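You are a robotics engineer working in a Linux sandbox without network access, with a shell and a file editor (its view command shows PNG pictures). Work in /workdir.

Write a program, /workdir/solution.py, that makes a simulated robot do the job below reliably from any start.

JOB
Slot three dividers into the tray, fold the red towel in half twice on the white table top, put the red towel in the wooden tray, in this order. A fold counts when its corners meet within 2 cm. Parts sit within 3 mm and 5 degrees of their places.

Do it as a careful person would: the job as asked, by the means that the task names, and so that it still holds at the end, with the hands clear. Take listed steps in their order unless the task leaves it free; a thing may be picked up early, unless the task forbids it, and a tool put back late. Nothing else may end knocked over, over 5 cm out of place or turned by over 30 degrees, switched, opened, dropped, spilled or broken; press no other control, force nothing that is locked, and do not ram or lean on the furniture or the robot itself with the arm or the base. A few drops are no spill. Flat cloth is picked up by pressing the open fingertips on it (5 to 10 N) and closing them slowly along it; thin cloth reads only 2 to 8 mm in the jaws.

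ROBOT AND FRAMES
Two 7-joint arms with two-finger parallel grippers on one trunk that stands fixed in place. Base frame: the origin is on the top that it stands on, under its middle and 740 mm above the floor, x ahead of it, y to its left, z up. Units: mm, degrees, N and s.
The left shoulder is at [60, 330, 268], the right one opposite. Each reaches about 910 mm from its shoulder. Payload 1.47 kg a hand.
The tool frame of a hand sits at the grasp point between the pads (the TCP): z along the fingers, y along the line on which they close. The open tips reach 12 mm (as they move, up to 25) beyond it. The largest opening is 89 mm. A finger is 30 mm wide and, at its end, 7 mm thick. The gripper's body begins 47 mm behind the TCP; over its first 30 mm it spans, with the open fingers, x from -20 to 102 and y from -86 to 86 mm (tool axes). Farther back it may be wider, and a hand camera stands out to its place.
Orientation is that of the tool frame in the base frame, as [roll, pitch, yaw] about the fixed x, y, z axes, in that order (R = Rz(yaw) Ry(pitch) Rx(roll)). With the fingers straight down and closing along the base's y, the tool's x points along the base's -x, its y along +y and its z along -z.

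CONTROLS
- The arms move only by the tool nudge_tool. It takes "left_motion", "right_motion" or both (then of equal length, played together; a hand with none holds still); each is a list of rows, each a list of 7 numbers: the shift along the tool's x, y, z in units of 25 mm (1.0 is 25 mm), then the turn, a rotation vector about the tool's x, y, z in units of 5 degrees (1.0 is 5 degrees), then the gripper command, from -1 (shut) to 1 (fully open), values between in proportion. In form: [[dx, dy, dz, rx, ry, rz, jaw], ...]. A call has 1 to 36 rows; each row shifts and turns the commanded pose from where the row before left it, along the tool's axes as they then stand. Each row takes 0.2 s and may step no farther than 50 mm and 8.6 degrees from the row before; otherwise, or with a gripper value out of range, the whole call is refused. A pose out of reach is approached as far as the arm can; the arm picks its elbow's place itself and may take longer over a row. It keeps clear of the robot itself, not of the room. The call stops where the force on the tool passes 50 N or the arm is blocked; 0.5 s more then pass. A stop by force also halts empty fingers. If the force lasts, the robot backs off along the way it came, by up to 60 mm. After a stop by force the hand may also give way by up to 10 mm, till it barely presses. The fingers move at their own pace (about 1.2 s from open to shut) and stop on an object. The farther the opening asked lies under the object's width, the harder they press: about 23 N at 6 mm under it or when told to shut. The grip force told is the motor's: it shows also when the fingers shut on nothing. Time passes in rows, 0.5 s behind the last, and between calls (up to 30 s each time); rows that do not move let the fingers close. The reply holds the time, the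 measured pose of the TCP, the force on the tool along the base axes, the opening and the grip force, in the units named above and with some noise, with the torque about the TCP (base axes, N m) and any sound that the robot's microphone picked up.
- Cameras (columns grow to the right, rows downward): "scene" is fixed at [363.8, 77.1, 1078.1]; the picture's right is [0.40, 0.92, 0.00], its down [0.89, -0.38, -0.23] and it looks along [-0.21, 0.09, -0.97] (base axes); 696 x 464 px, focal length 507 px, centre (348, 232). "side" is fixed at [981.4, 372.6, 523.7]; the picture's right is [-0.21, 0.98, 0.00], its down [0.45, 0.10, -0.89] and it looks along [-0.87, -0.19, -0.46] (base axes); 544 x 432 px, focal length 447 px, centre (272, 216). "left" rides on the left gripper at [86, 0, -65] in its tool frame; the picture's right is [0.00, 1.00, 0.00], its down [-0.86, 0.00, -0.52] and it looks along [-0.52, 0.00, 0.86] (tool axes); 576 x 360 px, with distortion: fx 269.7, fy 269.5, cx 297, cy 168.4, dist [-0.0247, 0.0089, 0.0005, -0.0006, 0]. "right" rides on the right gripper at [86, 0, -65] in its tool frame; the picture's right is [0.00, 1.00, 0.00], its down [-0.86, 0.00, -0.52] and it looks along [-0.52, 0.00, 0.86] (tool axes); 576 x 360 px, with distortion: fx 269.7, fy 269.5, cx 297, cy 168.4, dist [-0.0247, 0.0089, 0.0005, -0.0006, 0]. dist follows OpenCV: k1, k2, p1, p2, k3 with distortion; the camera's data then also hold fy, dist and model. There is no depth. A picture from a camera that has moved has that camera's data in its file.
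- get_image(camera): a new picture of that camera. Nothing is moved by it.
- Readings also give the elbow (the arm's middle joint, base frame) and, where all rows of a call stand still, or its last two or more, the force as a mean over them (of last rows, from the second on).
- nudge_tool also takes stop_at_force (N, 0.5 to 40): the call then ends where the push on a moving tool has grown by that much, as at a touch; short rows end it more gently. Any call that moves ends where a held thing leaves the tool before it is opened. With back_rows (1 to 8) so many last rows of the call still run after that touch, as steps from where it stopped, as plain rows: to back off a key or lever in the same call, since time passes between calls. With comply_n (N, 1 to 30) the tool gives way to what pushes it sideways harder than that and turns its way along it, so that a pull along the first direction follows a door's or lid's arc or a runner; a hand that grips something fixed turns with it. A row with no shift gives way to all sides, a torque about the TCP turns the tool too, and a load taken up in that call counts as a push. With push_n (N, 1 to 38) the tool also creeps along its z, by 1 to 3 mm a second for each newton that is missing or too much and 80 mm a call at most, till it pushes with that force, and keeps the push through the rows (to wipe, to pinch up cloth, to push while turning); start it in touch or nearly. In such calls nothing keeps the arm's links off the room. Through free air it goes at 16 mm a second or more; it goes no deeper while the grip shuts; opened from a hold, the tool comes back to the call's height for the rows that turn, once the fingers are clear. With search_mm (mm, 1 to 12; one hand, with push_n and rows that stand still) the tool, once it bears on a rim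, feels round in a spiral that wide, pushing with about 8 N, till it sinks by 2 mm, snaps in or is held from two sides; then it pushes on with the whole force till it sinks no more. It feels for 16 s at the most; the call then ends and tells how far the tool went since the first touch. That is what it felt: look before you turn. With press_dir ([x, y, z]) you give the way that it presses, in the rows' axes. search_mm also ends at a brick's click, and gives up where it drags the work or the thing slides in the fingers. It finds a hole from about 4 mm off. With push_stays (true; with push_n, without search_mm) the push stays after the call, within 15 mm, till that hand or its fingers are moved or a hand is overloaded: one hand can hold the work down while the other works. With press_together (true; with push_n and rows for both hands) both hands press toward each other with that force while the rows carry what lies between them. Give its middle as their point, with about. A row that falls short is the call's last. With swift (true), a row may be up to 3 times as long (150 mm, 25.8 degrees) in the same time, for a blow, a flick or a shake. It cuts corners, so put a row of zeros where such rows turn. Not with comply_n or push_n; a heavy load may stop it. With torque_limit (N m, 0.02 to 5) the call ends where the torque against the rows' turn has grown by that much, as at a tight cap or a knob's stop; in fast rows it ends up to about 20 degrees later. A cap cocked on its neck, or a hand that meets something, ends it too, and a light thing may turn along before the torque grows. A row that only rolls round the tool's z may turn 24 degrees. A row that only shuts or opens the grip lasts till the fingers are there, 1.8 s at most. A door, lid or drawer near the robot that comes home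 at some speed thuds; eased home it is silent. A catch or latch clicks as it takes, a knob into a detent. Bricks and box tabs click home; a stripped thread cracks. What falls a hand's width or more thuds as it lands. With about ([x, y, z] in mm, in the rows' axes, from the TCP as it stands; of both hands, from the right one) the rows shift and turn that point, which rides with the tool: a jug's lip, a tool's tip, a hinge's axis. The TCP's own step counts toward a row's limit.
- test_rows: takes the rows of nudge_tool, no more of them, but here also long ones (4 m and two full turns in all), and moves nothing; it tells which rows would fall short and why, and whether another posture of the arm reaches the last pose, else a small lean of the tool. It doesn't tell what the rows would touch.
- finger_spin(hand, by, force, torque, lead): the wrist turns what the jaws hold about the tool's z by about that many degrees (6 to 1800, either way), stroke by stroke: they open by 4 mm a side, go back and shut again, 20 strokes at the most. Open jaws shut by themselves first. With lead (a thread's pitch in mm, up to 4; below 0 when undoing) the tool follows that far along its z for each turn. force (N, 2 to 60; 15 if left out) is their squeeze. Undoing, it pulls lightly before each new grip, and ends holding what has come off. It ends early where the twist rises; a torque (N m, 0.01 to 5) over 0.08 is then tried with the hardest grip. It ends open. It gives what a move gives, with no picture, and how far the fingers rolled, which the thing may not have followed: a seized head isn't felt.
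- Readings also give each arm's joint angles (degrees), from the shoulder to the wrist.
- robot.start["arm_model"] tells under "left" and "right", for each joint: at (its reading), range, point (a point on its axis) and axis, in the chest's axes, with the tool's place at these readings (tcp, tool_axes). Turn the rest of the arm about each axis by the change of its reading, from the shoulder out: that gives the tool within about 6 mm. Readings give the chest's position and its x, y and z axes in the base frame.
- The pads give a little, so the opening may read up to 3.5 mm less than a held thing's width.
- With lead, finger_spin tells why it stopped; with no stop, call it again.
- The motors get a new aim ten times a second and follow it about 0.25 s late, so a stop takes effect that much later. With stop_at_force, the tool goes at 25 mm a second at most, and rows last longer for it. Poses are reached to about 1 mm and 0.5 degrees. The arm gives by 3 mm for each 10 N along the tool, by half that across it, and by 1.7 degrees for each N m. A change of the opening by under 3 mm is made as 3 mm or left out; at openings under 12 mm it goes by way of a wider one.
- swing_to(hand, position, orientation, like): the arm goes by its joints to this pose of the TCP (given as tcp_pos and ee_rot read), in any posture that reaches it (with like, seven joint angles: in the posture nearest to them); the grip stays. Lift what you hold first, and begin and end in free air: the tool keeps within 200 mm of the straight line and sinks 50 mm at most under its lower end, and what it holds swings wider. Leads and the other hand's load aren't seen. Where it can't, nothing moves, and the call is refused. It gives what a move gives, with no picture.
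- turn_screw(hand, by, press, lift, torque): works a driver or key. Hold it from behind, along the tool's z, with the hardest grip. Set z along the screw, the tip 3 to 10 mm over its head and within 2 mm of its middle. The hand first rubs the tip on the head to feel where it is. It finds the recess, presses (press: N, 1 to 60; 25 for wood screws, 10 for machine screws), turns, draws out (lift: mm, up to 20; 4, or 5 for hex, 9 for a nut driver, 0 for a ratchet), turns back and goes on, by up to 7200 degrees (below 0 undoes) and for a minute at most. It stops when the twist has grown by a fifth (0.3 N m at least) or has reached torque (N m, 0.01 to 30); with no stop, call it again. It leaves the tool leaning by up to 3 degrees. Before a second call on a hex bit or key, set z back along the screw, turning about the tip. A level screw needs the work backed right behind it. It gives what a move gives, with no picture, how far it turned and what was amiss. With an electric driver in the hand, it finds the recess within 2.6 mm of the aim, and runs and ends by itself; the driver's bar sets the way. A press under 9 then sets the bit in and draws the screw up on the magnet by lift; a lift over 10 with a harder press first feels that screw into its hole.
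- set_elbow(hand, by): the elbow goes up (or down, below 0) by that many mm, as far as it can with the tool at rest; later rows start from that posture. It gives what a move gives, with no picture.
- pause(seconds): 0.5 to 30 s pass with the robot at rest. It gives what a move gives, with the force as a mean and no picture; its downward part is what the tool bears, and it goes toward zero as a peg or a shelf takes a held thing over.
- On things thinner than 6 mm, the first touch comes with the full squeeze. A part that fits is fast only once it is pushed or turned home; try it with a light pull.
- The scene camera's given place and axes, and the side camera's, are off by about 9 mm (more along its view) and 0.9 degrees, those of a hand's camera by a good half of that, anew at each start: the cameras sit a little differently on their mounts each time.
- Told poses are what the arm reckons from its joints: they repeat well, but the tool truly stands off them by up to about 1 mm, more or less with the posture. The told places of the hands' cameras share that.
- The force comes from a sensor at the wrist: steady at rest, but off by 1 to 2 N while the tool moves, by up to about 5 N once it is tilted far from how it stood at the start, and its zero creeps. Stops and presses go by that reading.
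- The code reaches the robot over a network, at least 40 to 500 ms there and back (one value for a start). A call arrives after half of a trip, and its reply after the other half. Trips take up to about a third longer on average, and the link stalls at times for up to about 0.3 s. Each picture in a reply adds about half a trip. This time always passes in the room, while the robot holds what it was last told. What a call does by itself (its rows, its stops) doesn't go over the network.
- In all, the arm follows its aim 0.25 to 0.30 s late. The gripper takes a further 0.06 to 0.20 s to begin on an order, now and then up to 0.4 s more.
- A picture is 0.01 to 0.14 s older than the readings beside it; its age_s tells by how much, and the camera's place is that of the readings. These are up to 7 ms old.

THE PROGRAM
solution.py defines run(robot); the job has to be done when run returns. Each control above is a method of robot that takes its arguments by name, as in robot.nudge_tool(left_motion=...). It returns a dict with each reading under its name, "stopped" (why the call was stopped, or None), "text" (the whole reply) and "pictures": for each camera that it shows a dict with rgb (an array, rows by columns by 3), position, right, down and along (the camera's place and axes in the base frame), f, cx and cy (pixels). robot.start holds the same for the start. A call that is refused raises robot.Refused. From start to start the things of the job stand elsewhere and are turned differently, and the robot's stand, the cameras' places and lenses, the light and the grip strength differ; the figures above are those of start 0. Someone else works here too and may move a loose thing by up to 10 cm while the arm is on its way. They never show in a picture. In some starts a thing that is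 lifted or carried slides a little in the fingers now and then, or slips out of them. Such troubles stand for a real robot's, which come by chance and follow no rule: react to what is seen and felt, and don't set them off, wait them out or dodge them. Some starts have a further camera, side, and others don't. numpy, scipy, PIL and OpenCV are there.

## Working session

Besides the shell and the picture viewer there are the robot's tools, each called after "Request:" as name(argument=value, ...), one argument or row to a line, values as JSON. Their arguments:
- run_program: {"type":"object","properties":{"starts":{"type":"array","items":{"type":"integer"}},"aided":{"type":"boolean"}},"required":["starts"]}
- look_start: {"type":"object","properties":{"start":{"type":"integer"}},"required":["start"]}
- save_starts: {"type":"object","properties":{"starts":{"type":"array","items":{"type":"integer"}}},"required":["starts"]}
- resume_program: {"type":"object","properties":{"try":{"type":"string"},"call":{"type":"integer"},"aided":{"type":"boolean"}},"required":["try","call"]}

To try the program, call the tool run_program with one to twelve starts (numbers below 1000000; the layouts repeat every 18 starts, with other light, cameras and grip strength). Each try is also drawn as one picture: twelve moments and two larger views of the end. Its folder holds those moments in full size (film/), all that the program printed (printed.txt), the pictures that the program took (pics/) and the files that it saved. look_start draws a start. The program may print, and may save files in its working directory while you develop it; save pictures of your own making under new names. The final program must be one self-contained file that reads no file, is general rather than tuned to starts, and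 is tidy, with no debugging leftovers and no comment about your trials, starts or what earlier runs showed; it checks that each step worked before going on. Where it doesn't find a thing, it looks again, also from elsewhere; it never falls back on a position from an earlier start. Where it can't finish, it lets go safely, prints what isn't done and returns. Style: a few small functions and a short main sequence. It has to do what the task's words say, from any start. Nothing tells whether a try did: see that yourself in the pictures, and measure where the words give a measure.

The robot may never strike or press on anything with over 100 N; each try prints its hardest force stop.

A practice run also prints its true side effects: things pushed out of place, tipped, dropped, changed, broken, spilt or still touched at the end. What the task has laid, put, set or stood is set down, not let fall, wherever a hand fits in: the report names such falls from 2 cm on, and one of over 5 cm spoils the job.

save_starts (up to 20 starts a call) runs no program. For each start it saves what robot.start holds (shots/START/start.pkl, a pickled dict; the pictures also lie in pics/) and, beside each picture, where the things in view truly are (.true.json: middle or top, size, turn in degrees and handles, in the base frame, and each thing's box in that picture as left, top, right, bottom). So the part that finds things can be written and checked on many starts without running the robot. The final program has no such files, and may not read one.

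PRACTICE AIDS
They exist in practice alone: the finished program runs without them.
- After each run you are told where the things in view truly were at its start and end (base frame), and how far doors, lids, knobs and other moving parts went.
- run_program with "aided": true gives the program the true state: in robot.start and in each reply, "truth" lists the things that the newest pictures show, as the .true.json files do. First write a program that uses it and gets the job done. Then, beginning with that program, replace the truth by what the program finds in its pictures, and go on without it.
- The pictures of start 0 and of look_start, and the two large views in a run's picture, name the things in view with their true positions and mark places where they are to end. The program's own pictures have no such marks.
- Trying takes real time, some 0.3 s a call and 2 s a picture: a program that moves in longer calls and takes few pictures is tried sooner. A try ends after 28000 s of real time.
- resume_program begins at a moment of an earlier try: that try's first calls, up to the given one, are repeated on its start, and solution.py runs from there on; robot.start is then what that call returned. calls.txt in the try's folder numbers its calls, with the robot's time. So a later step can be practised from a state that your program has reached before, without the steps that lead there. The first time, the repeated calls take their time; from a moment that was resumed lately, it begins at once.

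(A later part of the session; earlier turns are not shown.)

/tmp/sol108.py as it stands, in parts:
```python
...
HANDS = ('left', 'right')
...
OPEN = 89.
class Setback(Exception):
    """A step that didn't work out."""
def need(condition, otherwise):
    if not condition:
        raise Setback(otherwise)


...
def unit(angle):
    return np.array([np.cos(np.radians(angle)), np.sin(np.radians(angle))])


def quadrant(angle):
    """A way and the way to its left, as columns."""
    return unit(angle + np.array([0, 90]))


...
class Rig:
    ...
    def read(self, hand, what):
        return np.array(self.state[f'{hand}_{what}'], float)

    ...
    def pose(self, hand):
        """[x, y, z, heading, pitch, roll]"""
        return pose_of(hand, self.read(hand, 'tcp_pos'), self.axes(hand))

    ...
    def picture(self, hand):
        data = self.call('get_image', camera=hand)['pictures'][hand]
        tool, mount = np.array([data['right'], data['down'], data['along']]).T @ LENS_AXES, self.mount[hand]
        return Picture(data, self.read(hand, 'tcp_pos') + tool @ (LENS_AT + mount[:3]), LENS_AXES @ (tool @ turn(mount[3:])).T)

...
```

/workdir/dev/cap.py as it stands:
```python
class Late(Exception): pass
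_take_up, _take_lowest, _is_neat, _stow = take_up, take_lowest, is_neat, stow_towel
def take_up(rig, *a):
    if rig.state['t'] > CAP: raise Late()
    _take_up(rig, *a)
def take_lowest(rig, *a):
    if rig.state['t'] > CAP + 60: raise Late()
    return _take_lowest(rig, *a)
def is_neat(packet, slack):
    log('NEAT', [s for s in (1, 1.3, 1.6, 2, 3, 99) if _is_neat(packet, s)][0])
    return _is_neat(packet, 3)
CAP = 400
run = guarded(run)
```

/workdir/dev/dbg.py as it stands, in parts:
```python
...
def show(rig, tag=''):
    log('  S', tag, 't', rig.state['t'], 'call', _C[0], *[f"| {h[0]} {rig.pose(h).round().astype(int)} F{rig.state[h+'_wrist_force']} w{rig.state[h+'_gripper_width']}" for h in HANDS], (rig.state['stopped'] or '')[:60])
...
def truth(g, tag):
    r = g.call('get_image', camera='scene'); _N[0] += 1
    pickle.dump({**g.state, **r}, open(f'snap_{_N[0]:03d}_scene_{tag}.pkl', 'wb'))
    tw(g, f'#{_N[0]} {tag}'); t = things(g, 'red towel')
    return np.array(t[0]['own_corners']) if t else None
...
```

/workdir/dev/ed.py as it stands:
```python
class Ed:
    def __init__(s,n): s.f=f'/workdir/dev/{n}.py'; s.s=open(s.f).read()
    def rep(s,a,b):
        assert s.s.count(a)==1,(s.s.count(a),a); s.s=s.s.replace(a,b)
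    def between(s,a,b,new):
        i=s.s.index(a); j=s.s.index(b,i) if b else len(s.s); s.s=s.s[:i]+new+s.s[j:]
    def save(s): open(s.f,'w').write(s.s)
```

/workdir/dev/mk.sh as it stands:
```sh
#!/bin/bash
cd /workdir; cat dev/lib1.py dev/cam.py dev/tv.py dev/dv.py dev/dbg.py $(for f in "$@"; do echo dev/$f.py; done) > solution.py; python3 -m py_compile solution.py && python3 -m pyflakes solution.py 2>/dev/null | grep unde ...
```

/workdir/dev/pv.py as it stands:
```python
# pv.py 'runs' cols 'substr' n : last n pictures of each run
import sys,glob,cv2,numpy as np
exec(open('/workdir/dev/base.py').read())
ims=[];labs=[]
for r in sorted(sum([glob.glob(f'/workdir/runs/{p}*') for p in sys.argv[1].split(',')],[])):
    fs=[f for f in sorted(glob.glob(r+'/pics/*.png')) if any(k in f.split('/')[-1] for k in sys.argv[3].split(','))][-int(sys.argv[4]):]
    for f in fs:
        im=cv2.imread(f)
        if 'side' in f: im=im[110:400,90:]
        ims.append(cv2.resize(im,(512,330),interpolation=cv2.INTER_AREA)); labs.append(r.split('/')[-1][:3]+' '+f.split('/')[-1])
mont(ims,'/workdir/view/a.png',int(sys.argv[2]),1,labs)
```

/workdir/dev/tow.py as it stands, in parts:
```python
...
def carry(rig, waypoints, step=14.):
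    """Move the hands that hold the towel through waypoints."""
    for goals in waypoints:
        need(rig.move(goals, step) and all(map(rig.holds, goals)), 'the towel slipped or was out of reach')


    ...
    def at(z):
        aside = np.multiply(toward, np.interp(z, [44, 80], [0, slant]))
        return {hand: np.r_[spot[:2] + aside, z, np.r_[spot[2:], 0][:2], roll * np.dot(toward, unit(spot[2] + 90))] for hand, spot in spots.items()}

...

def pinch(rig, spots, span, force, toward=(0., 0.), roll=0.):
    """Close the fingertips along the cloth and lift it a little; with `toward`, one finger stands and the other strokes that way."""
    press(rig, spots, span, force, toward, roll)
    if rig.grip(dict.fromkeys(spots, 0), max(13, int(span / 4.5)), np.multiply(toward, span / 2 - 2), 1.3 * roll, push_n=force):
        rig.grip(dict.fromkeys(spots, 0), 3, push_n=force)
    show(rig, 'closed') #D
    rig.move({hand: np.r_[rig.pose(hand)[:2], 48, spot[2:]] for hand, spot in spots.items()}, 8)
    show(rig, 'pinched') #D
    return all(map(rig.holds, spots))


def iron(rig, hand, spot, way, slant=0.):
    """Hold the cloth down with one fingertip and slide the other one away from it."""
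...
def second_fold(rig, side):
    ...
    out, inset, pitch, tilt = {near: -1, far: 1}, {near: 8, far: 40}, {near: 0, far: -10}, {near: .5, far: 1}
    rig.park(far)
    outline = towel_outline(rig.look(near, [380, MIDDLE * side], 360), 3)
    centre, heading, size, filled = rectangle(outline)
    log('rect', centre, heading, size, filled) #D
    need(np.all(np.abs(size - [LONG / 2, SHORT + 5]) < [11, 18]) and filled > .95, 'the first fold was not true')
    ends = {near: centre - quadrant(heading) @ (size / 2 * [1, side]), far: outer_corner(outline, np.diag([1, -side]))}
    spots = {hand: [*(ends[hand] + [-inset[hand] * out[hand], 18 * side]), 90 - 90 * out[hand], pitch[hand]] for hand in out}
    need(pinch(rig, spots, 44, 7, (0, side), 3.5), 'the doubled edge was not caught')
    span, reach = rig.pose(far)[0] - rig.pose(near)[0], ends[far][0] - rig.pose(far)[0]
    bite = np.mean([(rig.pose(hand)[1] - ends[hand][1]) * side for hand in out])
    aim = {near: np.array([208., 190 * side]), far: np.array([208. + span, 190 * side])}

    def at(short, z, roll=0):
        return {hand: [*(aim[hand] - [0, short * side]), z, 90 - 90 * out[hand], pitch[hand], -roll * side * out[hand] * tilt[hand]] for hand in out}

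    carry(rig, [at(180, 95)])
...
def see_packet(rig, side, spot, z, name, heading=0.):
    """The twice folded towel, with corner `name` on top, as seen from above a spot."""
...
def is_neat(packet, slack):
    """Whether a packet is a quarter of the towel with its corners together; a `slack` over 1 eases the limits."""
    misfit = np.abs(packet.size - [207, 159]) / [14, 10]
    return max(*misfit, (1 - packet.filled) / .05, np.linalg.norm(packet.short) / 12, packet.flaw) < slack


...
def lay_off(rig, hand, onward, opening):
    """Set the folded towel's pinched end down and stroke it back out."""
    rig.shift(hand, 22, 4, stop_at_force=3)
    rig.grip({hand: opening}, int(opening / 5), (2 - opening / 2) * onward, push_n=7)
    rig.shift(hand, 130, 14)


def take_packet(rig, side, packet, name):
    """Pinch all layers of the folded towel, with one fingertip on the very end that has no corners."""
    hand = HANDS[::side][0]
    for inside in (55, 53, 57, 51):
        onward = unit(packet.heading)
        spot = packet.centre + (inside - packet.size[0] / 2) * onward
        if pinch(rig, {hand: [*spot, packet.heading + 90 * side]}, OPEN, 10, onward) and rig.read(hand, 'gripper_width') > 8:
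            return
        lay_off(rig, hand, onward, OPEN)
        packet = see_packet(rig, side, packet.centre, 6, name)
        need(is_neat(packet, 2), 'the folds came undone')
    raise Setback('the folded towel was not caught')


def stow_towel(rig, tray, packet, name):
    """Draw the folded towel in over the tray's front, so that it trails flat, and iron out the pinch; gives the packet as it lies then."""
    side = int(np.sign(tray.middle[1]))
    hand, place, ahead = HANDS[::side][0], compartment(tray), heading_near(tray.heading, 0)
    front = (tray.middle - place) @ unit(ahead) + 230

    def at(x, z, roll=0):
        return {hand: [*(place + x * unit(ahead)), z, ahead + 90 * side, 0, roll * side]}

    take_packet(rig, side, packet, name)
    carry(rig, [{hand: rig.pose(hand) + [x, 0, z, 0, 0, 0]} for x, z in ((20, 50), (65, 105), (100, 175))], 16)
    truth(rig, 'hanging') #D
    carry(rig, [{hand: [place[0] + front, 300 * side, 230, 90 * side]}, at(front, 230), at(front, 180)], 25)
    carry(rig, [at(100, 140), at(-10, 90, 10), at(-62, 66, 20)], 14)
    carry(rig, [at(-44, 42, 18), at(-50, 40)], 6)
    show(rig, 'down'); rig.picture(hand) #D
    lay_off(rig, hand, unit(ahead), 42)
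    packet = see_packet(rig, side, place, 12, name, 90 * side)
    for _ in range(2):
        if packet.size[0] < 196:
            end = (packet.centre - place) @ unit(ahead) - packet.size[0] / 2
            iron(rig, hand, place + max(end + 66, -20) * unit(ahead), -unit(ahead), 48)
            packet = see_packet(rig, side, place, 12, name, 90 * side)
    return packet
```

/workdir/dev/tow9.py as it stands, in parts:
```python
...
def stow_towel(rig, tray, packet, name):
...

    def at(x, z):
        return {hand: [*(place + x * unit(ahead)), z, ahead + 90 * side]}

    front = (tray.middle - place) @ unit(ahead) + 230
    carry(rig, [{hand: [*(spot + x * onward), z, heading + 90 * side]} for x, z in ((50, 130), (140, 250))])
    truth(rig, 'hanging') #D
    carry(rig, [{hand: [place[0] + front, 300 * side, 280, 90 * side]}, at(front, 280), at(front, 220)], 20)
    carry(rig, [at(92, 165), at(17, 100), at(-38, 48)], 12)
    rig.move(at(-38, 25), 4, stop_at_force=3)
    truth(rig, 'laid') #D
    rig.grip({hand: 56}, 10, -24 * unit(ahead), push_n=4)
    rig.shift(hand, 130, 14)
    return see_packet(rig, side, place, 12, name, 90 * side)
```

View /workdir/view/a.png

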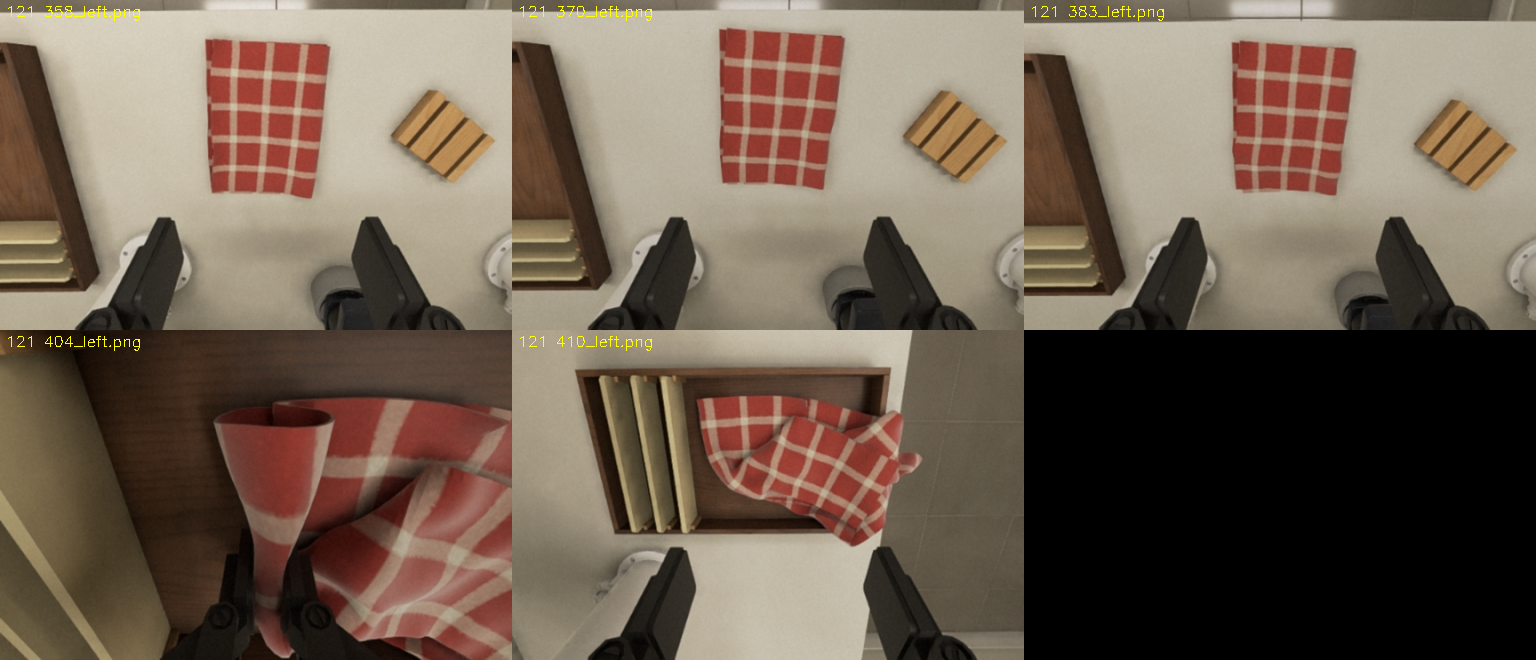

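```bash
cd /workdir/dev && cp tow.py tow11.py && python - <<'E'
exec(open('ed.py').read())
e=Ed('tow')
e.rep("def pinch(rig, spots, span, force, toward=(0., 0.), roll=0.):","def pinch(rig, spots, span, force, toward=(0., 0.), roll=0., unroll=0.):")
e.rep("max(13, int(span / 4.5)), np.multiply(toward, span / 2 - 2), 1.3 * roll,","13, np.multiply(toward, span / 2 - 2), unroll,")
e.rep("44, 7, (0, side), 3.5)","44, 7, (0, side), 3.5, 4.5)")
e.between("def take_packet","def stow_towel",'''def take_packet(rig, side, packet, name):
    """Scoop up the folded towel's end that has no corners, with one fingertip on the table."""
    hand = HANDS[::side][0]
    for roll in (10,):
        onward = unit(packet.heading)
        spot = packet.centre + quadrant(packet.heading) @ [17 - packet.size[0] / 2, 10 * side]
        if pinch(rig, {hand: [*spot, packet.heading + 90 * side]}, 50, 10, onward, roll):
            rig.picture(hand)
            return
        lay_off(rig, hand, onward, OPEN)
        packet = see_packet(rig, side, packet.centre, 6, name)
        need(is_neat(packet, 2), 'the folds came undone')
    raise Setback('the folded towel was not caught')


''')
e.between("    def at(x, z, roll=0):\n        return {hand: [*(place",None,'''    def at(x, z):
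        return {hand: [*(place + quadrant(ahead) @ [x, 10 * side]), z, ahead + 90 * side]}

    take_packet(rig, side, packet, name)
    carry(rig, [{hand: rig.pose(hand) + [x, 0, z, 0, 0, 0]} for x, z in ((35, 75), (115, 200))], 20)
    truth(rig, 'hanging') #D
    carry(rig, [{hand: [place[0] + front, 300 * side, 260, 90 * side]}, at(front, 260), at(front, 205)], 25)
    carry(rig, [at(92, 155), at(10, 95), at(-52, 48)], 14)
    show(rig, 'down'); rig.picture(hand) #D
    lay_off(rig, hand, unit(ahead), 40)
    packet = see_packet(rig, side, place, 12, name, 90 * side)
    for _ in range(2):
        if packet.size[0] < 196:
            end = (packet.centre - place) @ unit(ahead) - packet.size[0] / 2
            iron(rig, hand, place + max(end + 45, -20) * unit(ahead), -unit(ahead))
            packet = see_packet(rig, side, place, 12, name, 90 * side)
    return packet
''')
e.save()
E
./mk.sh div tow x28
```

```text
(no output)
```

Request:
resume_program(
  try="111_start8",
  call=311,
  aided=true,
)

```text
start 8: the program ran to its end; ended at 587 s after 24 calls; force stops 0; side effects: none; picture: runs/122_start8/film.png
truly, at the start (base frame, mm): tray divider middle [262.0, -159.0, 30.0], turned 145.0 degrees; tray divider middle [284.0, -126.0, 30.0], turned 145.0 degrees; tray divider middle [307.0, -93.0, 30.0], turned 145.0 degrees; red towel middle [210.0, 162.0, 20.0], its own corners [[270.0, 258.0, 1.0], [165.0, 260.0, 3.0], [83.0, 53.0, 1.0], [297.0, 104.0, 1.0]], 28% lying open; white table top top [100.0, 200.0, 0.0], turned 90.0 degrees; wooden tray top [274.0, 550.0, 6.0], turned 90.0 degrees; wooden tray middle [222.0, 550.0, 20.0], turned 90.0 degrees; slotted block middle [284.0, -126.0, 11.0], turned 145.0 degrees
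truly, at the end (base frame, mm): tray divider middle [146.0, 548.0, 30.0], turned -90.0 degrees; tray divider middle [111.0, 549.0, 30.0], turned -90.0 degrees; tray divider middle [75.0, 550.0, 30.0], turned -90.0 degrees; red towel middle [302.0, 545.0, 13.0], its own corners [[398.0, 623.0, 20.0], [402.0, 579.0, 45.0], [402.0, 601.0, 32.0], [402.0, 626.0, 12.0]], 25% lying open; white table top top [100.0, 200.0, 0.0], turned 90.0 degrees; wooden tray top [275.0, 549.0, 6.0], turned 90.0 degrees; wooden tray middle [223.0, 549.0, 20.0], turned 90.0 degrees
```

```bash
cd /workdir; for d in runs/122_*; do echo $d; grep -v 'VARIANT' $d/log.txt | sed 's/| r .*//' | cut -c1-170; done; python dev/pv.py 122 3 left 5
```

```text
runs/122_start8
  S closed t 558.1 call 6 | l [242 147  27  87   0 -10] F[-1.9, -0.5, 6.6] w4.8 
  S pinched t 559.4 call 7 | l [242 149  46  87   0   1] F[0.6, 0.2, 0.2] w4.8 
  T #1 takepacket t 559.4 call 8 ([[423, 198, 18], [423, 206, 1], [424, 210, 3], [425, 209, 12]], 0.24, 52.0, 'spread', 19)
  T #2 hanging t 563.5 call 11 ([[386, 210, 47], [356, 149, 1], [355, 178, 15], [374, 198, 33]], 0.08, 248.0, 'spread', 82)
  S down t 576.9 call 17 | l [222 560  48  90   0   0] F[0.9, 0.2, 0.6] w4.8 
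  T #3 stowtowel t 576.9 call 18 ([[399, 622, 23], [402, 579, 48], [402, 600, 35], [402, 625, 19]], 0.23, 49.0, 'spread', 54)
  T #4 seepacket t 586.7 call 24 ([[398, 623, 20], [402, 579, 45], [402, 601, 32], [402, 626, 12]], 0.25, 45.0, 'spread', 57)
packet [300.5 546.5] -2.6323471069335938 [212.8 166.3] 0.9565438681333023 [404.4 626.4] [6. 3.] 0.3830124601007419
NEAT 1
```

View /workdir/view/a.png

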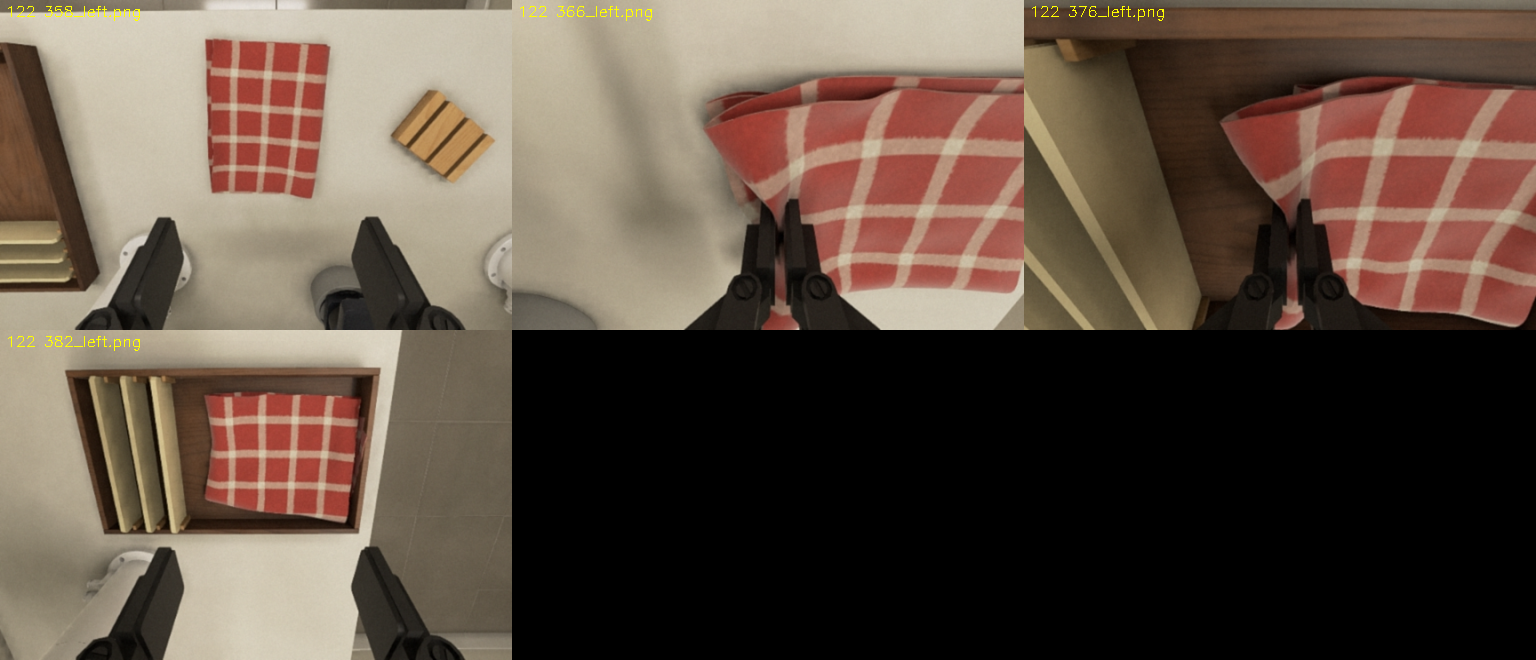

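```bash
cd /workdir; ls dev; wc -l dev/lib1.py dev/cam.py dev/tv.py dev/dv.py dev/div.py dev/tow.py dev/main.py dev/cap.py dev/dbg.py; cat dev/tow.py
```

```text
base.py
cam.py
cap.py
dbg.py
div.py
dv.py
e1.py
e10.py
e11.py
e12.py
e13.py
e14.py
e15.py
e2.py
e3.py
e4.py
e5.py
e6.py
e7.py
e8.py
e9.py
ed.py
ed1.py
geo.py
l7.py
last.sh
lg.py
lib0.py
lib1.py
lib1_old.py
main.py
mk.sh
mont.py
mounts.pkl
oc.py
ov.py
ov2.py
packs.pkl
pv.py
sl.sh
sv.py
t1.py
t10.py
t11.py
t12.py
t13.py
t14.py
t15.py
t16.py
t17.py
t18.py
t19.py
t2.py
t20.py
t21.py
t22.py
t23.py
t24.py
t3.py
t30.py
t31.py
t32.py
t4.py
t40.py
t41.py
t42.py
t43.py
t44.py
t45.py
t5.py
t6.py
t7.py
t8.py
t9.py
tc.py
tl.sh
tow.py
tow0.py
tow1.py
tow10.py
tow11.py
tow2.py
tow3.py
tow4.py
tow5.py
tow6.py
tow7.py
tow8.py
tow9.py
tv.py
tv3.py
tv5.py
tv6.py
tv8.py
tv9.py
tv_old.py
undef.py
var.json
vis0.py
vis1.py
x1.py
x10.py
x11.py
x12.py
x13.py
x14.py
x15.py
x16.py
x17.py
x18.py
x19.py
x2.py
x20.py
x21.py
x22.py
x23.py
x24.py
x25.py
x26.py
x27.py
x28.py
x3.py
x4.py
x5.py
x6.py
x7.py
x8.py
x9.py
xf.py
xi.py
xl.py
xp.py
xr.py
xr2.py
xs.py
zz.py
  226 dev/lib1.py
  157 dev/cam.py
  161 dev/tv.py
   97 dev/dv.py
  222 dev/div.py
  435 dev/tow.py
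   45 dev/main.py
   13 dev/cap.py
   61 dev/dbg.py
 1417 total


# ---------------------------------------------------------------- handling the towel
# `side` is 1 where the tray stands on the left and -1 where it stands on the right.
MIDDLE = 150.       # of the free part of the table, toward the tray
HALFWAY = 330.      # how far ahead the towel's middle comes to lie as it is laid out


def abreast(x, middle, span, z, splay=85.):
    """Poses of both hands side by side, their camera sides turned outward by `splay`; height and splay may be given for each."""
    return {hand: [x, middle + SIDE[hand] * span / 2, height, SIDE[hand] * angle]
            for hand, height, angle in zip(HANDS, z * np.ones(2), splay * np.ones(2))}


def carry(rig, waypoints, step=14.):
    """Move the hands that hold the towel through waypoints."""
    for goals in waypoints:
        need(rig.move(goals, step) and all(map(rig.holds, goals)), 'the towel slipped or was out of reach')


def press(rig, spots, span, force, toward=(0., 0.), roll=0., slant=0.):
    """Press the fingertips on the cloth, `span` apart; `spots` gives x, y, heading and maybe pitch for each hand.

    `roll` raises the fingertip that stands `toward` one side; with `slant` the hand comes down from that far on that side.
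    """
    def at(z):
        aside = np.multiply(toward, np.interp(z, [44, 80], [0, slant]))
        return {hand: np.r_[spot[:2] + aside, z, np.r_[spot[2:], 0][:2], roll * np.dot(toward, unit(spot[2] + 90))] for hand, spot in spots.items()}

    for hand, above in at(120).items():
        rig.jaw[hand] = span
        if np.linalg.norm(rig.pose(hand)[:3] - above[:3]) > 70:
            rig.swing(hand, above)
    need(rig.move(at(80), 25) and rig.move(at(44 if slant else 48), 8 if slant else 25), 'the hand did not reach the towel')
    rig.move(at(8), 4, stop_at_force=4)
    rig.grip(dict.fromkeys(spots, span), 4, push_n=force)


def pinch(rig, spots, span, force, toward=(0., 0.), roll=0., unroll=0.):
    """Close the fingertips along the cloth and lift it a little; with `toward`, one finger stands and the other strokes that way."""
    press(rig, spots, span, force, toward, roll)
    if rig.grip(dict.fromkeys(spots, 0), 13, np.multiply(toward, span / 2 - 2), unroll, push_n=force):
        rig.grip(dict.fromkeys(spots, 0), 3, push_n=force)
    show(rig, 'closed') #D
    rig.move({hand: np.r_[rig.pose(hand)[:2], 48, spot[2:]] for hand, spot in spots.items()}, 8)
    show(rig, 'pinched') #D
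    return all(map(rig.holds, spots))


def iron(rig, hand, spot, way, slant=0.):
    """Hold the cloth down with one fingertip and slide the other one away from it."""
    press(rig, {hand: [*spot, heading_near(bearing(way) + 90, bearing(spot - SHOULDER[hand]))]}, 13, 8, way, 2, slant)
    if slant: rig.picture(hand) #D
    rig.grip({hand: 81}, 13, 34 * way, push_n=8)
    show(rig, 'ironed') #D
    rig.shift(hand, 85)
    truth(rig, 'ironed') #D


def stretch(rig, middle, span, most, height, splay=85.):
    """Lift the towel with both hands and part them until it is taut; gives their distance."""
    def pull():
        return (rig.read('right', 'wrist_force')[1] - rig.read('left', 'wrist_force')[1]) / 2

    carry(rig, [abreast(350, middle, span, height, splay)], 25)
    slack = pull()
    while span < most and pull() < slack + .8:
        span += 6
        carry(rig, [abreast(350, middle, span, height, splay)])
    show(rig, f'taut {span}') #D
    return span - 6


def find_tip(rig, side):
    """The towel's foremost tip, wherever it lies, and the bearing that leads inward from it."""
    near, far = HANDS[::side]
    for hand, spot in ((near, [400, 150 * side]), (near, [330, 520 * side]), (far, [400, -250 * side])):
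        rig.park(OTHER[hand])
        with suppress(Setback):
            outline = towel_outline(rig.look(hand, spot, 450), 8)
            tip = outline[np.argmax(outline @ [1, .3 * side])]
            if abs(tip[1] - spot[1]) < 300:
                return tip, bearing(outline[np.linalg.norm(outline - tip, axis=1) < 70].mean(0) - tip)
    raise Setback('the towel is not in view')


def take_up(rig, side, keep=None):
    """Get the towel into one hand, from any state; a hold low over the table is given up, except that of the hand to `keep`."""
    near, far = HANDS[::side]
    for hand in (far, near):
        if rig.pose(hand)[2] < 200 and not (hand == keep and rig.holds(hand)):
            rig.grip({hand: max(60, rig.jaw[hand])})
            rig.shift(hand, max(150, rig.pose(hand)[2]))
            rig.park(hand)
    if len(rig.holders()) == 2:
        rig.grip({near: OPEN})
    for inside in (33, 40, 50, 65):
        if rig.holders():
            return
        tip, inward = find_tip(rig, side)
        spot = tip + inside * unit(inward)
        log('tip', tip, inward) #D
        hand = near if np.linalg.norm(spot - SHOULDER[near]) < 680 else far
        rig.park(OTHER[hand])
        if not pinch(rig, {hand: [*spot, heading_near(inward, bearing(spot - SHOULDER[hand]))]}, inside + 17, 8):
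            rig.shift(hand, 150)
    need(rig.holders(), 'the towel was not caught')


def put_down(rig):
    """Lower what the hands hold to the middle of the table and let go."""
    hands = rig.holders()
    if hands:
        rig.move({hand: [330, 130 * SIDE[hand], 200, 0] for hand in hands}, 25)
    for hand in hands:
        rig.shift(hand, 35, 5, stop_at_force=6)
        rig.grip({hand: 60})


def hang(rig, hand, axis, twisted=0.):
    carry(rig, [{hand: [*axis, 690, bearing(axis - SHOULDER[hand]) + twisted, 20]}], 30)


def take_lowest(rig, hand, axis, misses):
    """Take the lowest tip of the hanging towel between the pads; gives its height, or None."""
    def view(heading, height):
        rig.swing(hand, [*(axis + 170 * unit(heading)), height, heading, -60])
        return rig.picture(hand)

    headings, twists = SIDE[hand] * np.array([97, 76, 55]), np.roll([0, 65, -65, 30, -30], -2 * misses)
    hang(rig, OTHER[hand], axis, twists[0] * SIDE[hand])
    pic = view(headings[1], 360)
    rays = hanging_tips(pic)
    if not len(rays):
        return None
    height = pic.position[2] + rays[0, 2] / np.linalg.norm(rays[0, :2]) * np.linalg.norm(axis - pic.position[:2])
    for i, widest in enumerate((33, 48, 48)):
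        if i:
            hang(rig, OTHER[hand], axis, twists[i] * SIDE[hand])
            rig.call('pause', seconds=3.)
        found = lowest_tip([view(heading, np.clip(height + 75, 260, 500)) for heading in headings], axis)
        log('lowest', found) #D
        if found:
            tip, ahead = found[0], unit(headings)[0]
            widths = np.where((tip[0] + 340 * ahead < 570) & (tip[0] + 200 * ahead > 275), found[1], 99)
            if min(widths) < widest:
                break
    if not found:
        return None
    heading = headings[np.argmin(widths)]
    rig.move({hand: [*(tip[:2] + 90 * unit(heading)), tip[2] + 10, heading, -90]})
    rig.move({hand: [*(tip[:2] + 5 * unit(heading)), tip[2] + 10, heading, -90]}, 25)
    rig.grip({hand: 0})
    rig.shift(hand, tip[2] + 40, 20)
    show(rig, 'air') #D
    return tip[2] if rig.holds(hand) else None


def take_diagonal(rig, side):
    """Pass the towel from hand to hand by its lowest tip until two opposite corners are held; gives about their distance."""
    axis, misses = np.array([310, 70 * side]), 0
    for _ in range(7):
        if not rig.holders():
            take_up(rig, side)
        holder = rig.holders()[0]
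        helper = OTHER[holder]
        rig.grip({helper: OPEN})
        rig.park(helper)
        rig.shift(holder, max(250, rig.pose(holder)[2]))
        height = take_lowest(rig, helper, axis, misses)
        if height is None:
            misses += 1
            continue
        length = 690 - height
        log('length', length) #D
        if length > 485:
            return length
        rig.move(abreast(340, axis[1], length - 20, 450), 30)
        rig.move({holder: [340, axis[1] + SIDE[holder] * .35 * length, 450 - .3 * length, 85 * SIDE[holder]],
                  helper: [340, axis[1] - SIDE[holder] * .35 * length, 450 + .3 * length, 85 * SIDE[helper]]}, 30)
        if rig.holds(helper):
            rig.grip({holder: OPEN})
    put_down(rig)
    raise Setback('two opposite corners were not caught')


def let_go(rig, hands, middle):
    rig.grip(dict.fromkeys(hands, 60))
    rig.move({hand: abreast(280, middle, 420, 260, 45)[hand] for hand in hands})


def view_corners(rig, hand, middle, end):
    return rig.look(hand, [400, middle + 60 * SIDE[end]], 240, 0, 15)


def take_corner(rig, hand, middle, end):
    """Pinch the trailing corner on one hand's side (`end`), with the pleat along its short edge; gives its name, or None.

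    The hand on that side comes with its wrist wound outward, for the turn that it will have to make.
    """
    for opening, force, flaw in ((44, 8, 1.4), (48, 9, 1.7), (52, 10, 1.7)):
        corner = trailing_corner(view_corners(rig, hand, middle, end), middle, SIDE[end])
        log('corner', corner) #D
        if corner.flaw > flaw:
            return None
        heading = wrap(corner.inward + 180 - 45 * SIDE[end])
        inset = np.array([20, 10 + opening / 2]) + .7 * max(0, corner.gap - 5)
        spot = corner.point - quadrant(heading) @ (inset * [1, SIDE[end]])
        if hand == end:
            azimuth = bearing(spot - SHOULDER[hand])
            heading = azimuth + np.clip(heading + 180 * SIDE[hand] - azimuth, -168, 168)
        if pinch(rig, {hand: [*spot, heading]}, opening, force):
            return corner.name


def draw_diagonal(rig, middle, span):
    """Draw the towel, held by opposite corners, onto the table, so that the other two corners trail as flaps."""
    carry(rig, [abreast(350, middle, span - 80, 400)], 25)
    span = stretch(rig, middle, span - 54, span, 400) - 6
    carry(rig, [abreast(x, middle, span, z) for x, z in ((545, 305), (300, 172), (195, 75))], 18)


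def take_flaps(rig, upper, middle):
    """Let go of the drawn towel and take both flaps, the upper one first; tells whether that worked."""
    let_go(rig, HANDS, middle)
    if take_corner(rig, upper, middle, upper) is None:
        return False
    carry(rig, [{upper: abreast(260, middle, 280, 130)[upper]}], 25)
    return take_corner(rig, OTHER[upper], middle, OTHER[upper]) is not None


def take_short_edge(rig, first, middle):
    """With a long edge held, draw the corner under one hand onto the table and take it with the other; gives its name, or None."""
    second = OTHER[first]
    rise = 170 * (np.array(HANDS) == second)
    span = np.linalg.norm(rig.pose(first)[:2] - rig.pose(second)[:2]) - 25
    carry(rig, [abreast(300, middle, span - 20, 200)], 25)
    span = np.sqrt(stretch(rig, middle, span, 420, 400) ** 2 - 170 ** 2)
    carry(rig, [abreast(545, middle, span, 320 + rise)], 20)
    carry(rig, [abreast(x, middle, span, z) for x, z in ((300, 180 + rise), (195, 85 + rise), (195, 85))], 18)
    let_go(rig, [second], middle)
    return take_corner(rig, second, middle - 45 * SIDE[first], first)


def take_edge(rig, side):
    """Get the ends of a short edge into the hands; gives the name of each hand's corner and the hand that took its corner first.

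    A tip taken in the air is twisted, so each hand swaps it for a corner that trails flat as the towel is drawn onto the table.
    The first hand has to take the upper flap, or the other one would hook over the edge. The far hand is to hold an even corner:
    those stick out a little and stay flat, as the second fold needs it. Where that doesn't suit, the other diagonal does.
    """
    (near, far), middle, span = HANDS[::side], 140 * side, None
    for attempt in range(8):
        if not span:
            take_up(rig, side, far if attempt else None)
            span, first = take_diagonal(rig, side), near
        draw_diagonal(rig, middle, span)
        let_go(rig, [first], middle)
        pic, span = view_corners(rig, first, middle, first), None
        flap = trailing_corner(pic, middle, SIDE[first])
        log('flap', first, flap, rig.state['t']) #D
        if flap.flaw > 1.4:
            continue
        upper = first if lies_on_top(pic, flap, SIDE[first]) else OTHER[first]
        if upper != first or flap.name % 2 != (first == near):
            span, first = take_flaps(rig, upper, middle) and 450, upper
        elif take_corner(rig, first, middle, first) is not None:
            name = take_short_edge(rig, first, MIDDLE * side)
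            if name is not None and name % 2 == (first == far):
                return {OTHER[first]: name, first: name ^ 1}, first
    raise Setback('a short edge was not caught')


def lay_out(rig, middle, first):
    """Lay the towel, held by a short edge, flat on the table; the hand that took its corner first turns along with it."""
    splay = np.where(np.array(HANDS) == first, -85, 85)
    carry(rig, [abreast(350, middle, 230, 250, splay)], 25)
    span = stretch(rig, middle, 270, 330, 480, splay)
    need(span < 324, 'a long edge was taken for a short one')
    carry(rig, [abreast(550, middle, span, 462, splay)], 20)
    rig.call('pause', seconds=1.5)
    truth(rig, 'curtain') #D
    carry(rig, [abreast(x, middle, span, z, splay) for x, z in ((545, 420), (190, 70))], 28)
    let_go(rig, HANDS, middle)


def first_fold(rig, side, names):
    """Pinch the middles of both long edges, lift the towel so that its halves hang together, and lay it down."""
    (near, far), middle = HANDS[::side], MIDDLE * side
    for force in (8, 9, 10):
        rig.park(far)
        pic = rig.look(near, [460, middle], 450, 0, 14)
        outline = towel_outline(pic)
        ends = stripe_ends(pic, outline, np.array([HALFWAY, outline[np.abs(outline[:, 0] - HALFWAY) < 30, 1].mean()]))
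        heading, width = bearing(ends['left'] - ends['right']) - 90, np.linalg.norm(ends['left'] - ends['right']) + 45
        log('ends', ends, heading, width) #D
        need(-45 < width - SHORT < 28 and abs(heading) < 15, 'the towel did not lie flat')
        spots = {hand: [*(end + unit(heading) * (4 if names[hand] > 1 else -4)), heading + 90 * SIDE[hand]] for hand, end in ends.items()}
        rig.swing(near, abreast(280, middle, 420, 260, 45)[near])
        if pinch(rig, spots, 46, force):
            break
        let_go(rig, HANDS, middle)
    need(len(rig.holders()) == 2, 'the long edges were not caught')
    span = stretch(rig, middle, 259, 300, 270)
    carry(rig, [abreast(515, middle, span, 250)])
    rig.call('pause', seconds=2.)
    truth(rig, 'double') #D
    carry(rig, [abreast(x, middle, span, z) for x, z in ((295, 130), (220, 40))])
    let_go(rig, HANDS, middle)


def second_fold(rig, side):
    """Pinch both ends of the doubled towel's far edge and lay that edge on the near one."""
    near, far = HANDS[::side]
    out, inset, pitch, tilt = {near: -1, far: 1}, {near: 8, far: 40}, {near: 0, far: -10}, {near: .5, far: 1}
    rig.park(far)
    outline = towel_outline(rig.look(near, [380, MIDDLE * side], 360), 3)
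    centre, heading, size, filled = rectangle(outline)
    log('rect', centre, heading, size, filled) #D
    need(np.all(np.abs(size - [LONG / 2, SHORT + 5]) < [11, 18]) and filled > .95, 'the first fold was not true')
    ends = {near: centre - quadrant(heading) @ (size / 2 * [1, side]), far: outer_corner(outline, np.diag([1, -side]))}
    spots = {hand: [*(ends[hand] + [-inset[hand] * out[hand], 18 * side]), 90 - 90 * out[hand], pitch[hand]] for hand in out}
    need(pinch(rig, spots, 44, 7, (0, side), 3.5, 4.5), 'the doubled edge was not caught')
    span, reach = rig.pose(far)[0] - rig.pose(near)[0], ends[far][0] - rig.pose(far)[0]
    bite = np.mean([(rig.pose(hand)[1] - ends[hand][1]) * side for hand in out])
    aim = {near: np.array([208., 190 * side]), far: np.array([208. + span, 190 * side])}

    def at(short, z, roll=0):
        return {hand: [*(aim[hand] - [0, short * side]), z, 90 - 90 * out[hand], pitch[hand], -roll * side * out[hand] * tilt[hand]] for hand in out}

    carry(rig, [at(180, 95)])
    behind = (rig.pose(far)[:2] - towel_outline(rig.picture(far)))
    log('behind', (behind[np.abs(behind[:, 0]) < 50, 1] * side).max(initial=0)) #D
    need((behind[np.abs(behind[:, 0]) < 50, 1] * side).max(initial=0) < 35, 'the lower layer was left behind')
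    carry(rig, [at(200, 162), at(162, 135), at(100, 85)])
    seen = {hand: outer_corner(towel_outline(rig.picture(hand)), np.diag([out[hand], side])) for hand in out}
    log('seen', seen, 'bite', bite) #D
    need(abs(seen[far][1] - aim[far][1]) < 60, 'the doubled towel did not lie flat')
    aim = {far: seen[far] - [reach, 0], near: np.array([seen[far][0] - reach - span, seen[near][1]])}
    carry(rig, [at(bite + 13, 58, 15), at(bite - 12, 38, 25)], 8)
    rig.grip(dict.fromkeys(HANDS, 30), 3)
    rig.move(at(bite - 16, 85, 10), 10)
    rig.move(at(90, 220))
    rig.park(far)


def see_packet(rig, side, spot, z, name, heading=0.):
    """The twice folded towel, with corner `name` on top, as seen from above a spot."""
    pic = rig.look(HANDS[::side][0], spot + 62 * unit(heading), 340, heading)
    centre, heading, size, filled = rectangle(towel_outline(pic, z))
    packet = Packet(centre, heading, size, filled, *corner_stack(pic, quadrant(heading) * [1, side], name, z + 3))
    log('packet', *packet) #D
    return packet


def smooth_edge(rig, side, name):
    """Iron the edge flat where the fingers have curled it; gives the packet as it lies then."""
    hand, packet = HANDS[::side][0], see_packet(rig, side, np.array([320, 125 * side]), 6, name)
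    for insides in ((packet.size[0] - 20, 48, 17), (30,)):
        ways = quadrant(packet.heading) * [1, side]
        for inside in insides:
            iron(rig, hand, packet.corner - ways @ [inside, 55], ways[:, 1])
        packet = see_packet(rig, side, packet.centre, 6, name)
        if packet.short[1] < 12 and packet.flaw < 1:
            break
    return packet


def is_neat(packet, slack):
    """Whether a packet is a quarter of the towel with its corners together; a `slack` over 1 eases the limits."""
    misfit = np.abs(packet.size - [207, 159]) / [14, 10]
    return max(*misfit, (1 - packet.filled) / .05, np.linalg.norm(packet.short) / 12, packet.flaw) < slack


def fold_towel(rig, side):
    """Fold the towel twice on the table; gives the packet and the name of the corner that lies on top."""
    names, first = take_edge(rig, side)
    log('names', names, _C[0]) #D
    lay_out(rig, MIDDLE * side, first)
    first_fold(rig, side, names)
    second_fold(rig, side)
    top = names[HANDS[::side][1]]
    return smooth_edge(rig, side, top), top


def compartment(tray):
    """The middle of the tray's free part."""
    return tray.middle - 52 * unit(tray.heading)


def lay_off(rig, hand, onward, opening):
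    """Set the folded towel's pinched end down and stroke it back out."""
    rig.shift(hand, 22, 4, stop_at_force=3)
    rig.grip({hand: opening}, int(opening / 5), (2 - opening / 2) * onward, push_n=7)
    rig.shift(hand, 130, 14)


def take_packet(rig, side, packet, name):
    """Scoop up the folded towel's end that has no corners, with one fingertip on the table."""
    hand = HANDS[::side][0]
    for roll in (10,):
        onward = unit(packet.heading)
        spot = packet.centre + quadrant(packet.heading) @ [17 - packet.size[0] / 2, 10 * side]
        if pinch(rig, {hand: [*spot, packet.heading + 90 * side]}, 50, 10, onward, roll):
            rig.picture(hand)
            return
        lay_off(rig, hand, onward, OPEN)
        packet = see_packet(rig, side, packet.centre, 6, name)
        need(is_neat(packet, 2), 'the folds came undone')
    raise Setback('the folded towel was not caught')


def stow_towel(rig, tray, packet, name):
    """Draw the folded towel in over the tray's front, so that it trails flat, and iron out the pinch; gives the packet as it lies then."""
    side = int(np.sign(tray.middle[1]))
    hand, place, ahead = HANDS[::side][0], compartment(tray), heading_near(tray.heading, 0)
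    front = (tray.middle - place) @ unit(ahead) + 230

    def at(x, z):
        return {hand: [*(place + quadrant(ahead) @ [x, 10 * side]), z, ahead + 90 * side]}

    take_packet(rig, side, packet, name)
    carry(rig, [{hand: rig.pose(hand) + [x, 0, z, 0, 0, 0]} for x, z in ((35, 75), (115, 200))], 20)
    truth(rig, 'hanging') #D
    carry(rig, [{hand: [place[0] + front, 300 * side, 260, 90 * side]}, at(front, 260), at(front, 205)], 25)
    carry(rig, [at(92, 155), at(10, 95), at(-52, 48)], 14)
    show(rig, 'down'); rig.picture(hand) #D
    lay_off(rig, hand, unit(ahead), 40)
    packet = see_packet(rig, side, place, 12, name, 90 * side)
    for _ in range(2):
        if packet.size[0] < 196:
            end = (packet.centre - place) @ unit(ahead) - packet.size[0] / 2
            iron(rig, hand, place + max(end + 45, -20) * unit(ahead), -unit(ahead))
            packet = see_packet(rig, side, place, 12, name, 90 * side)
    return packet
```

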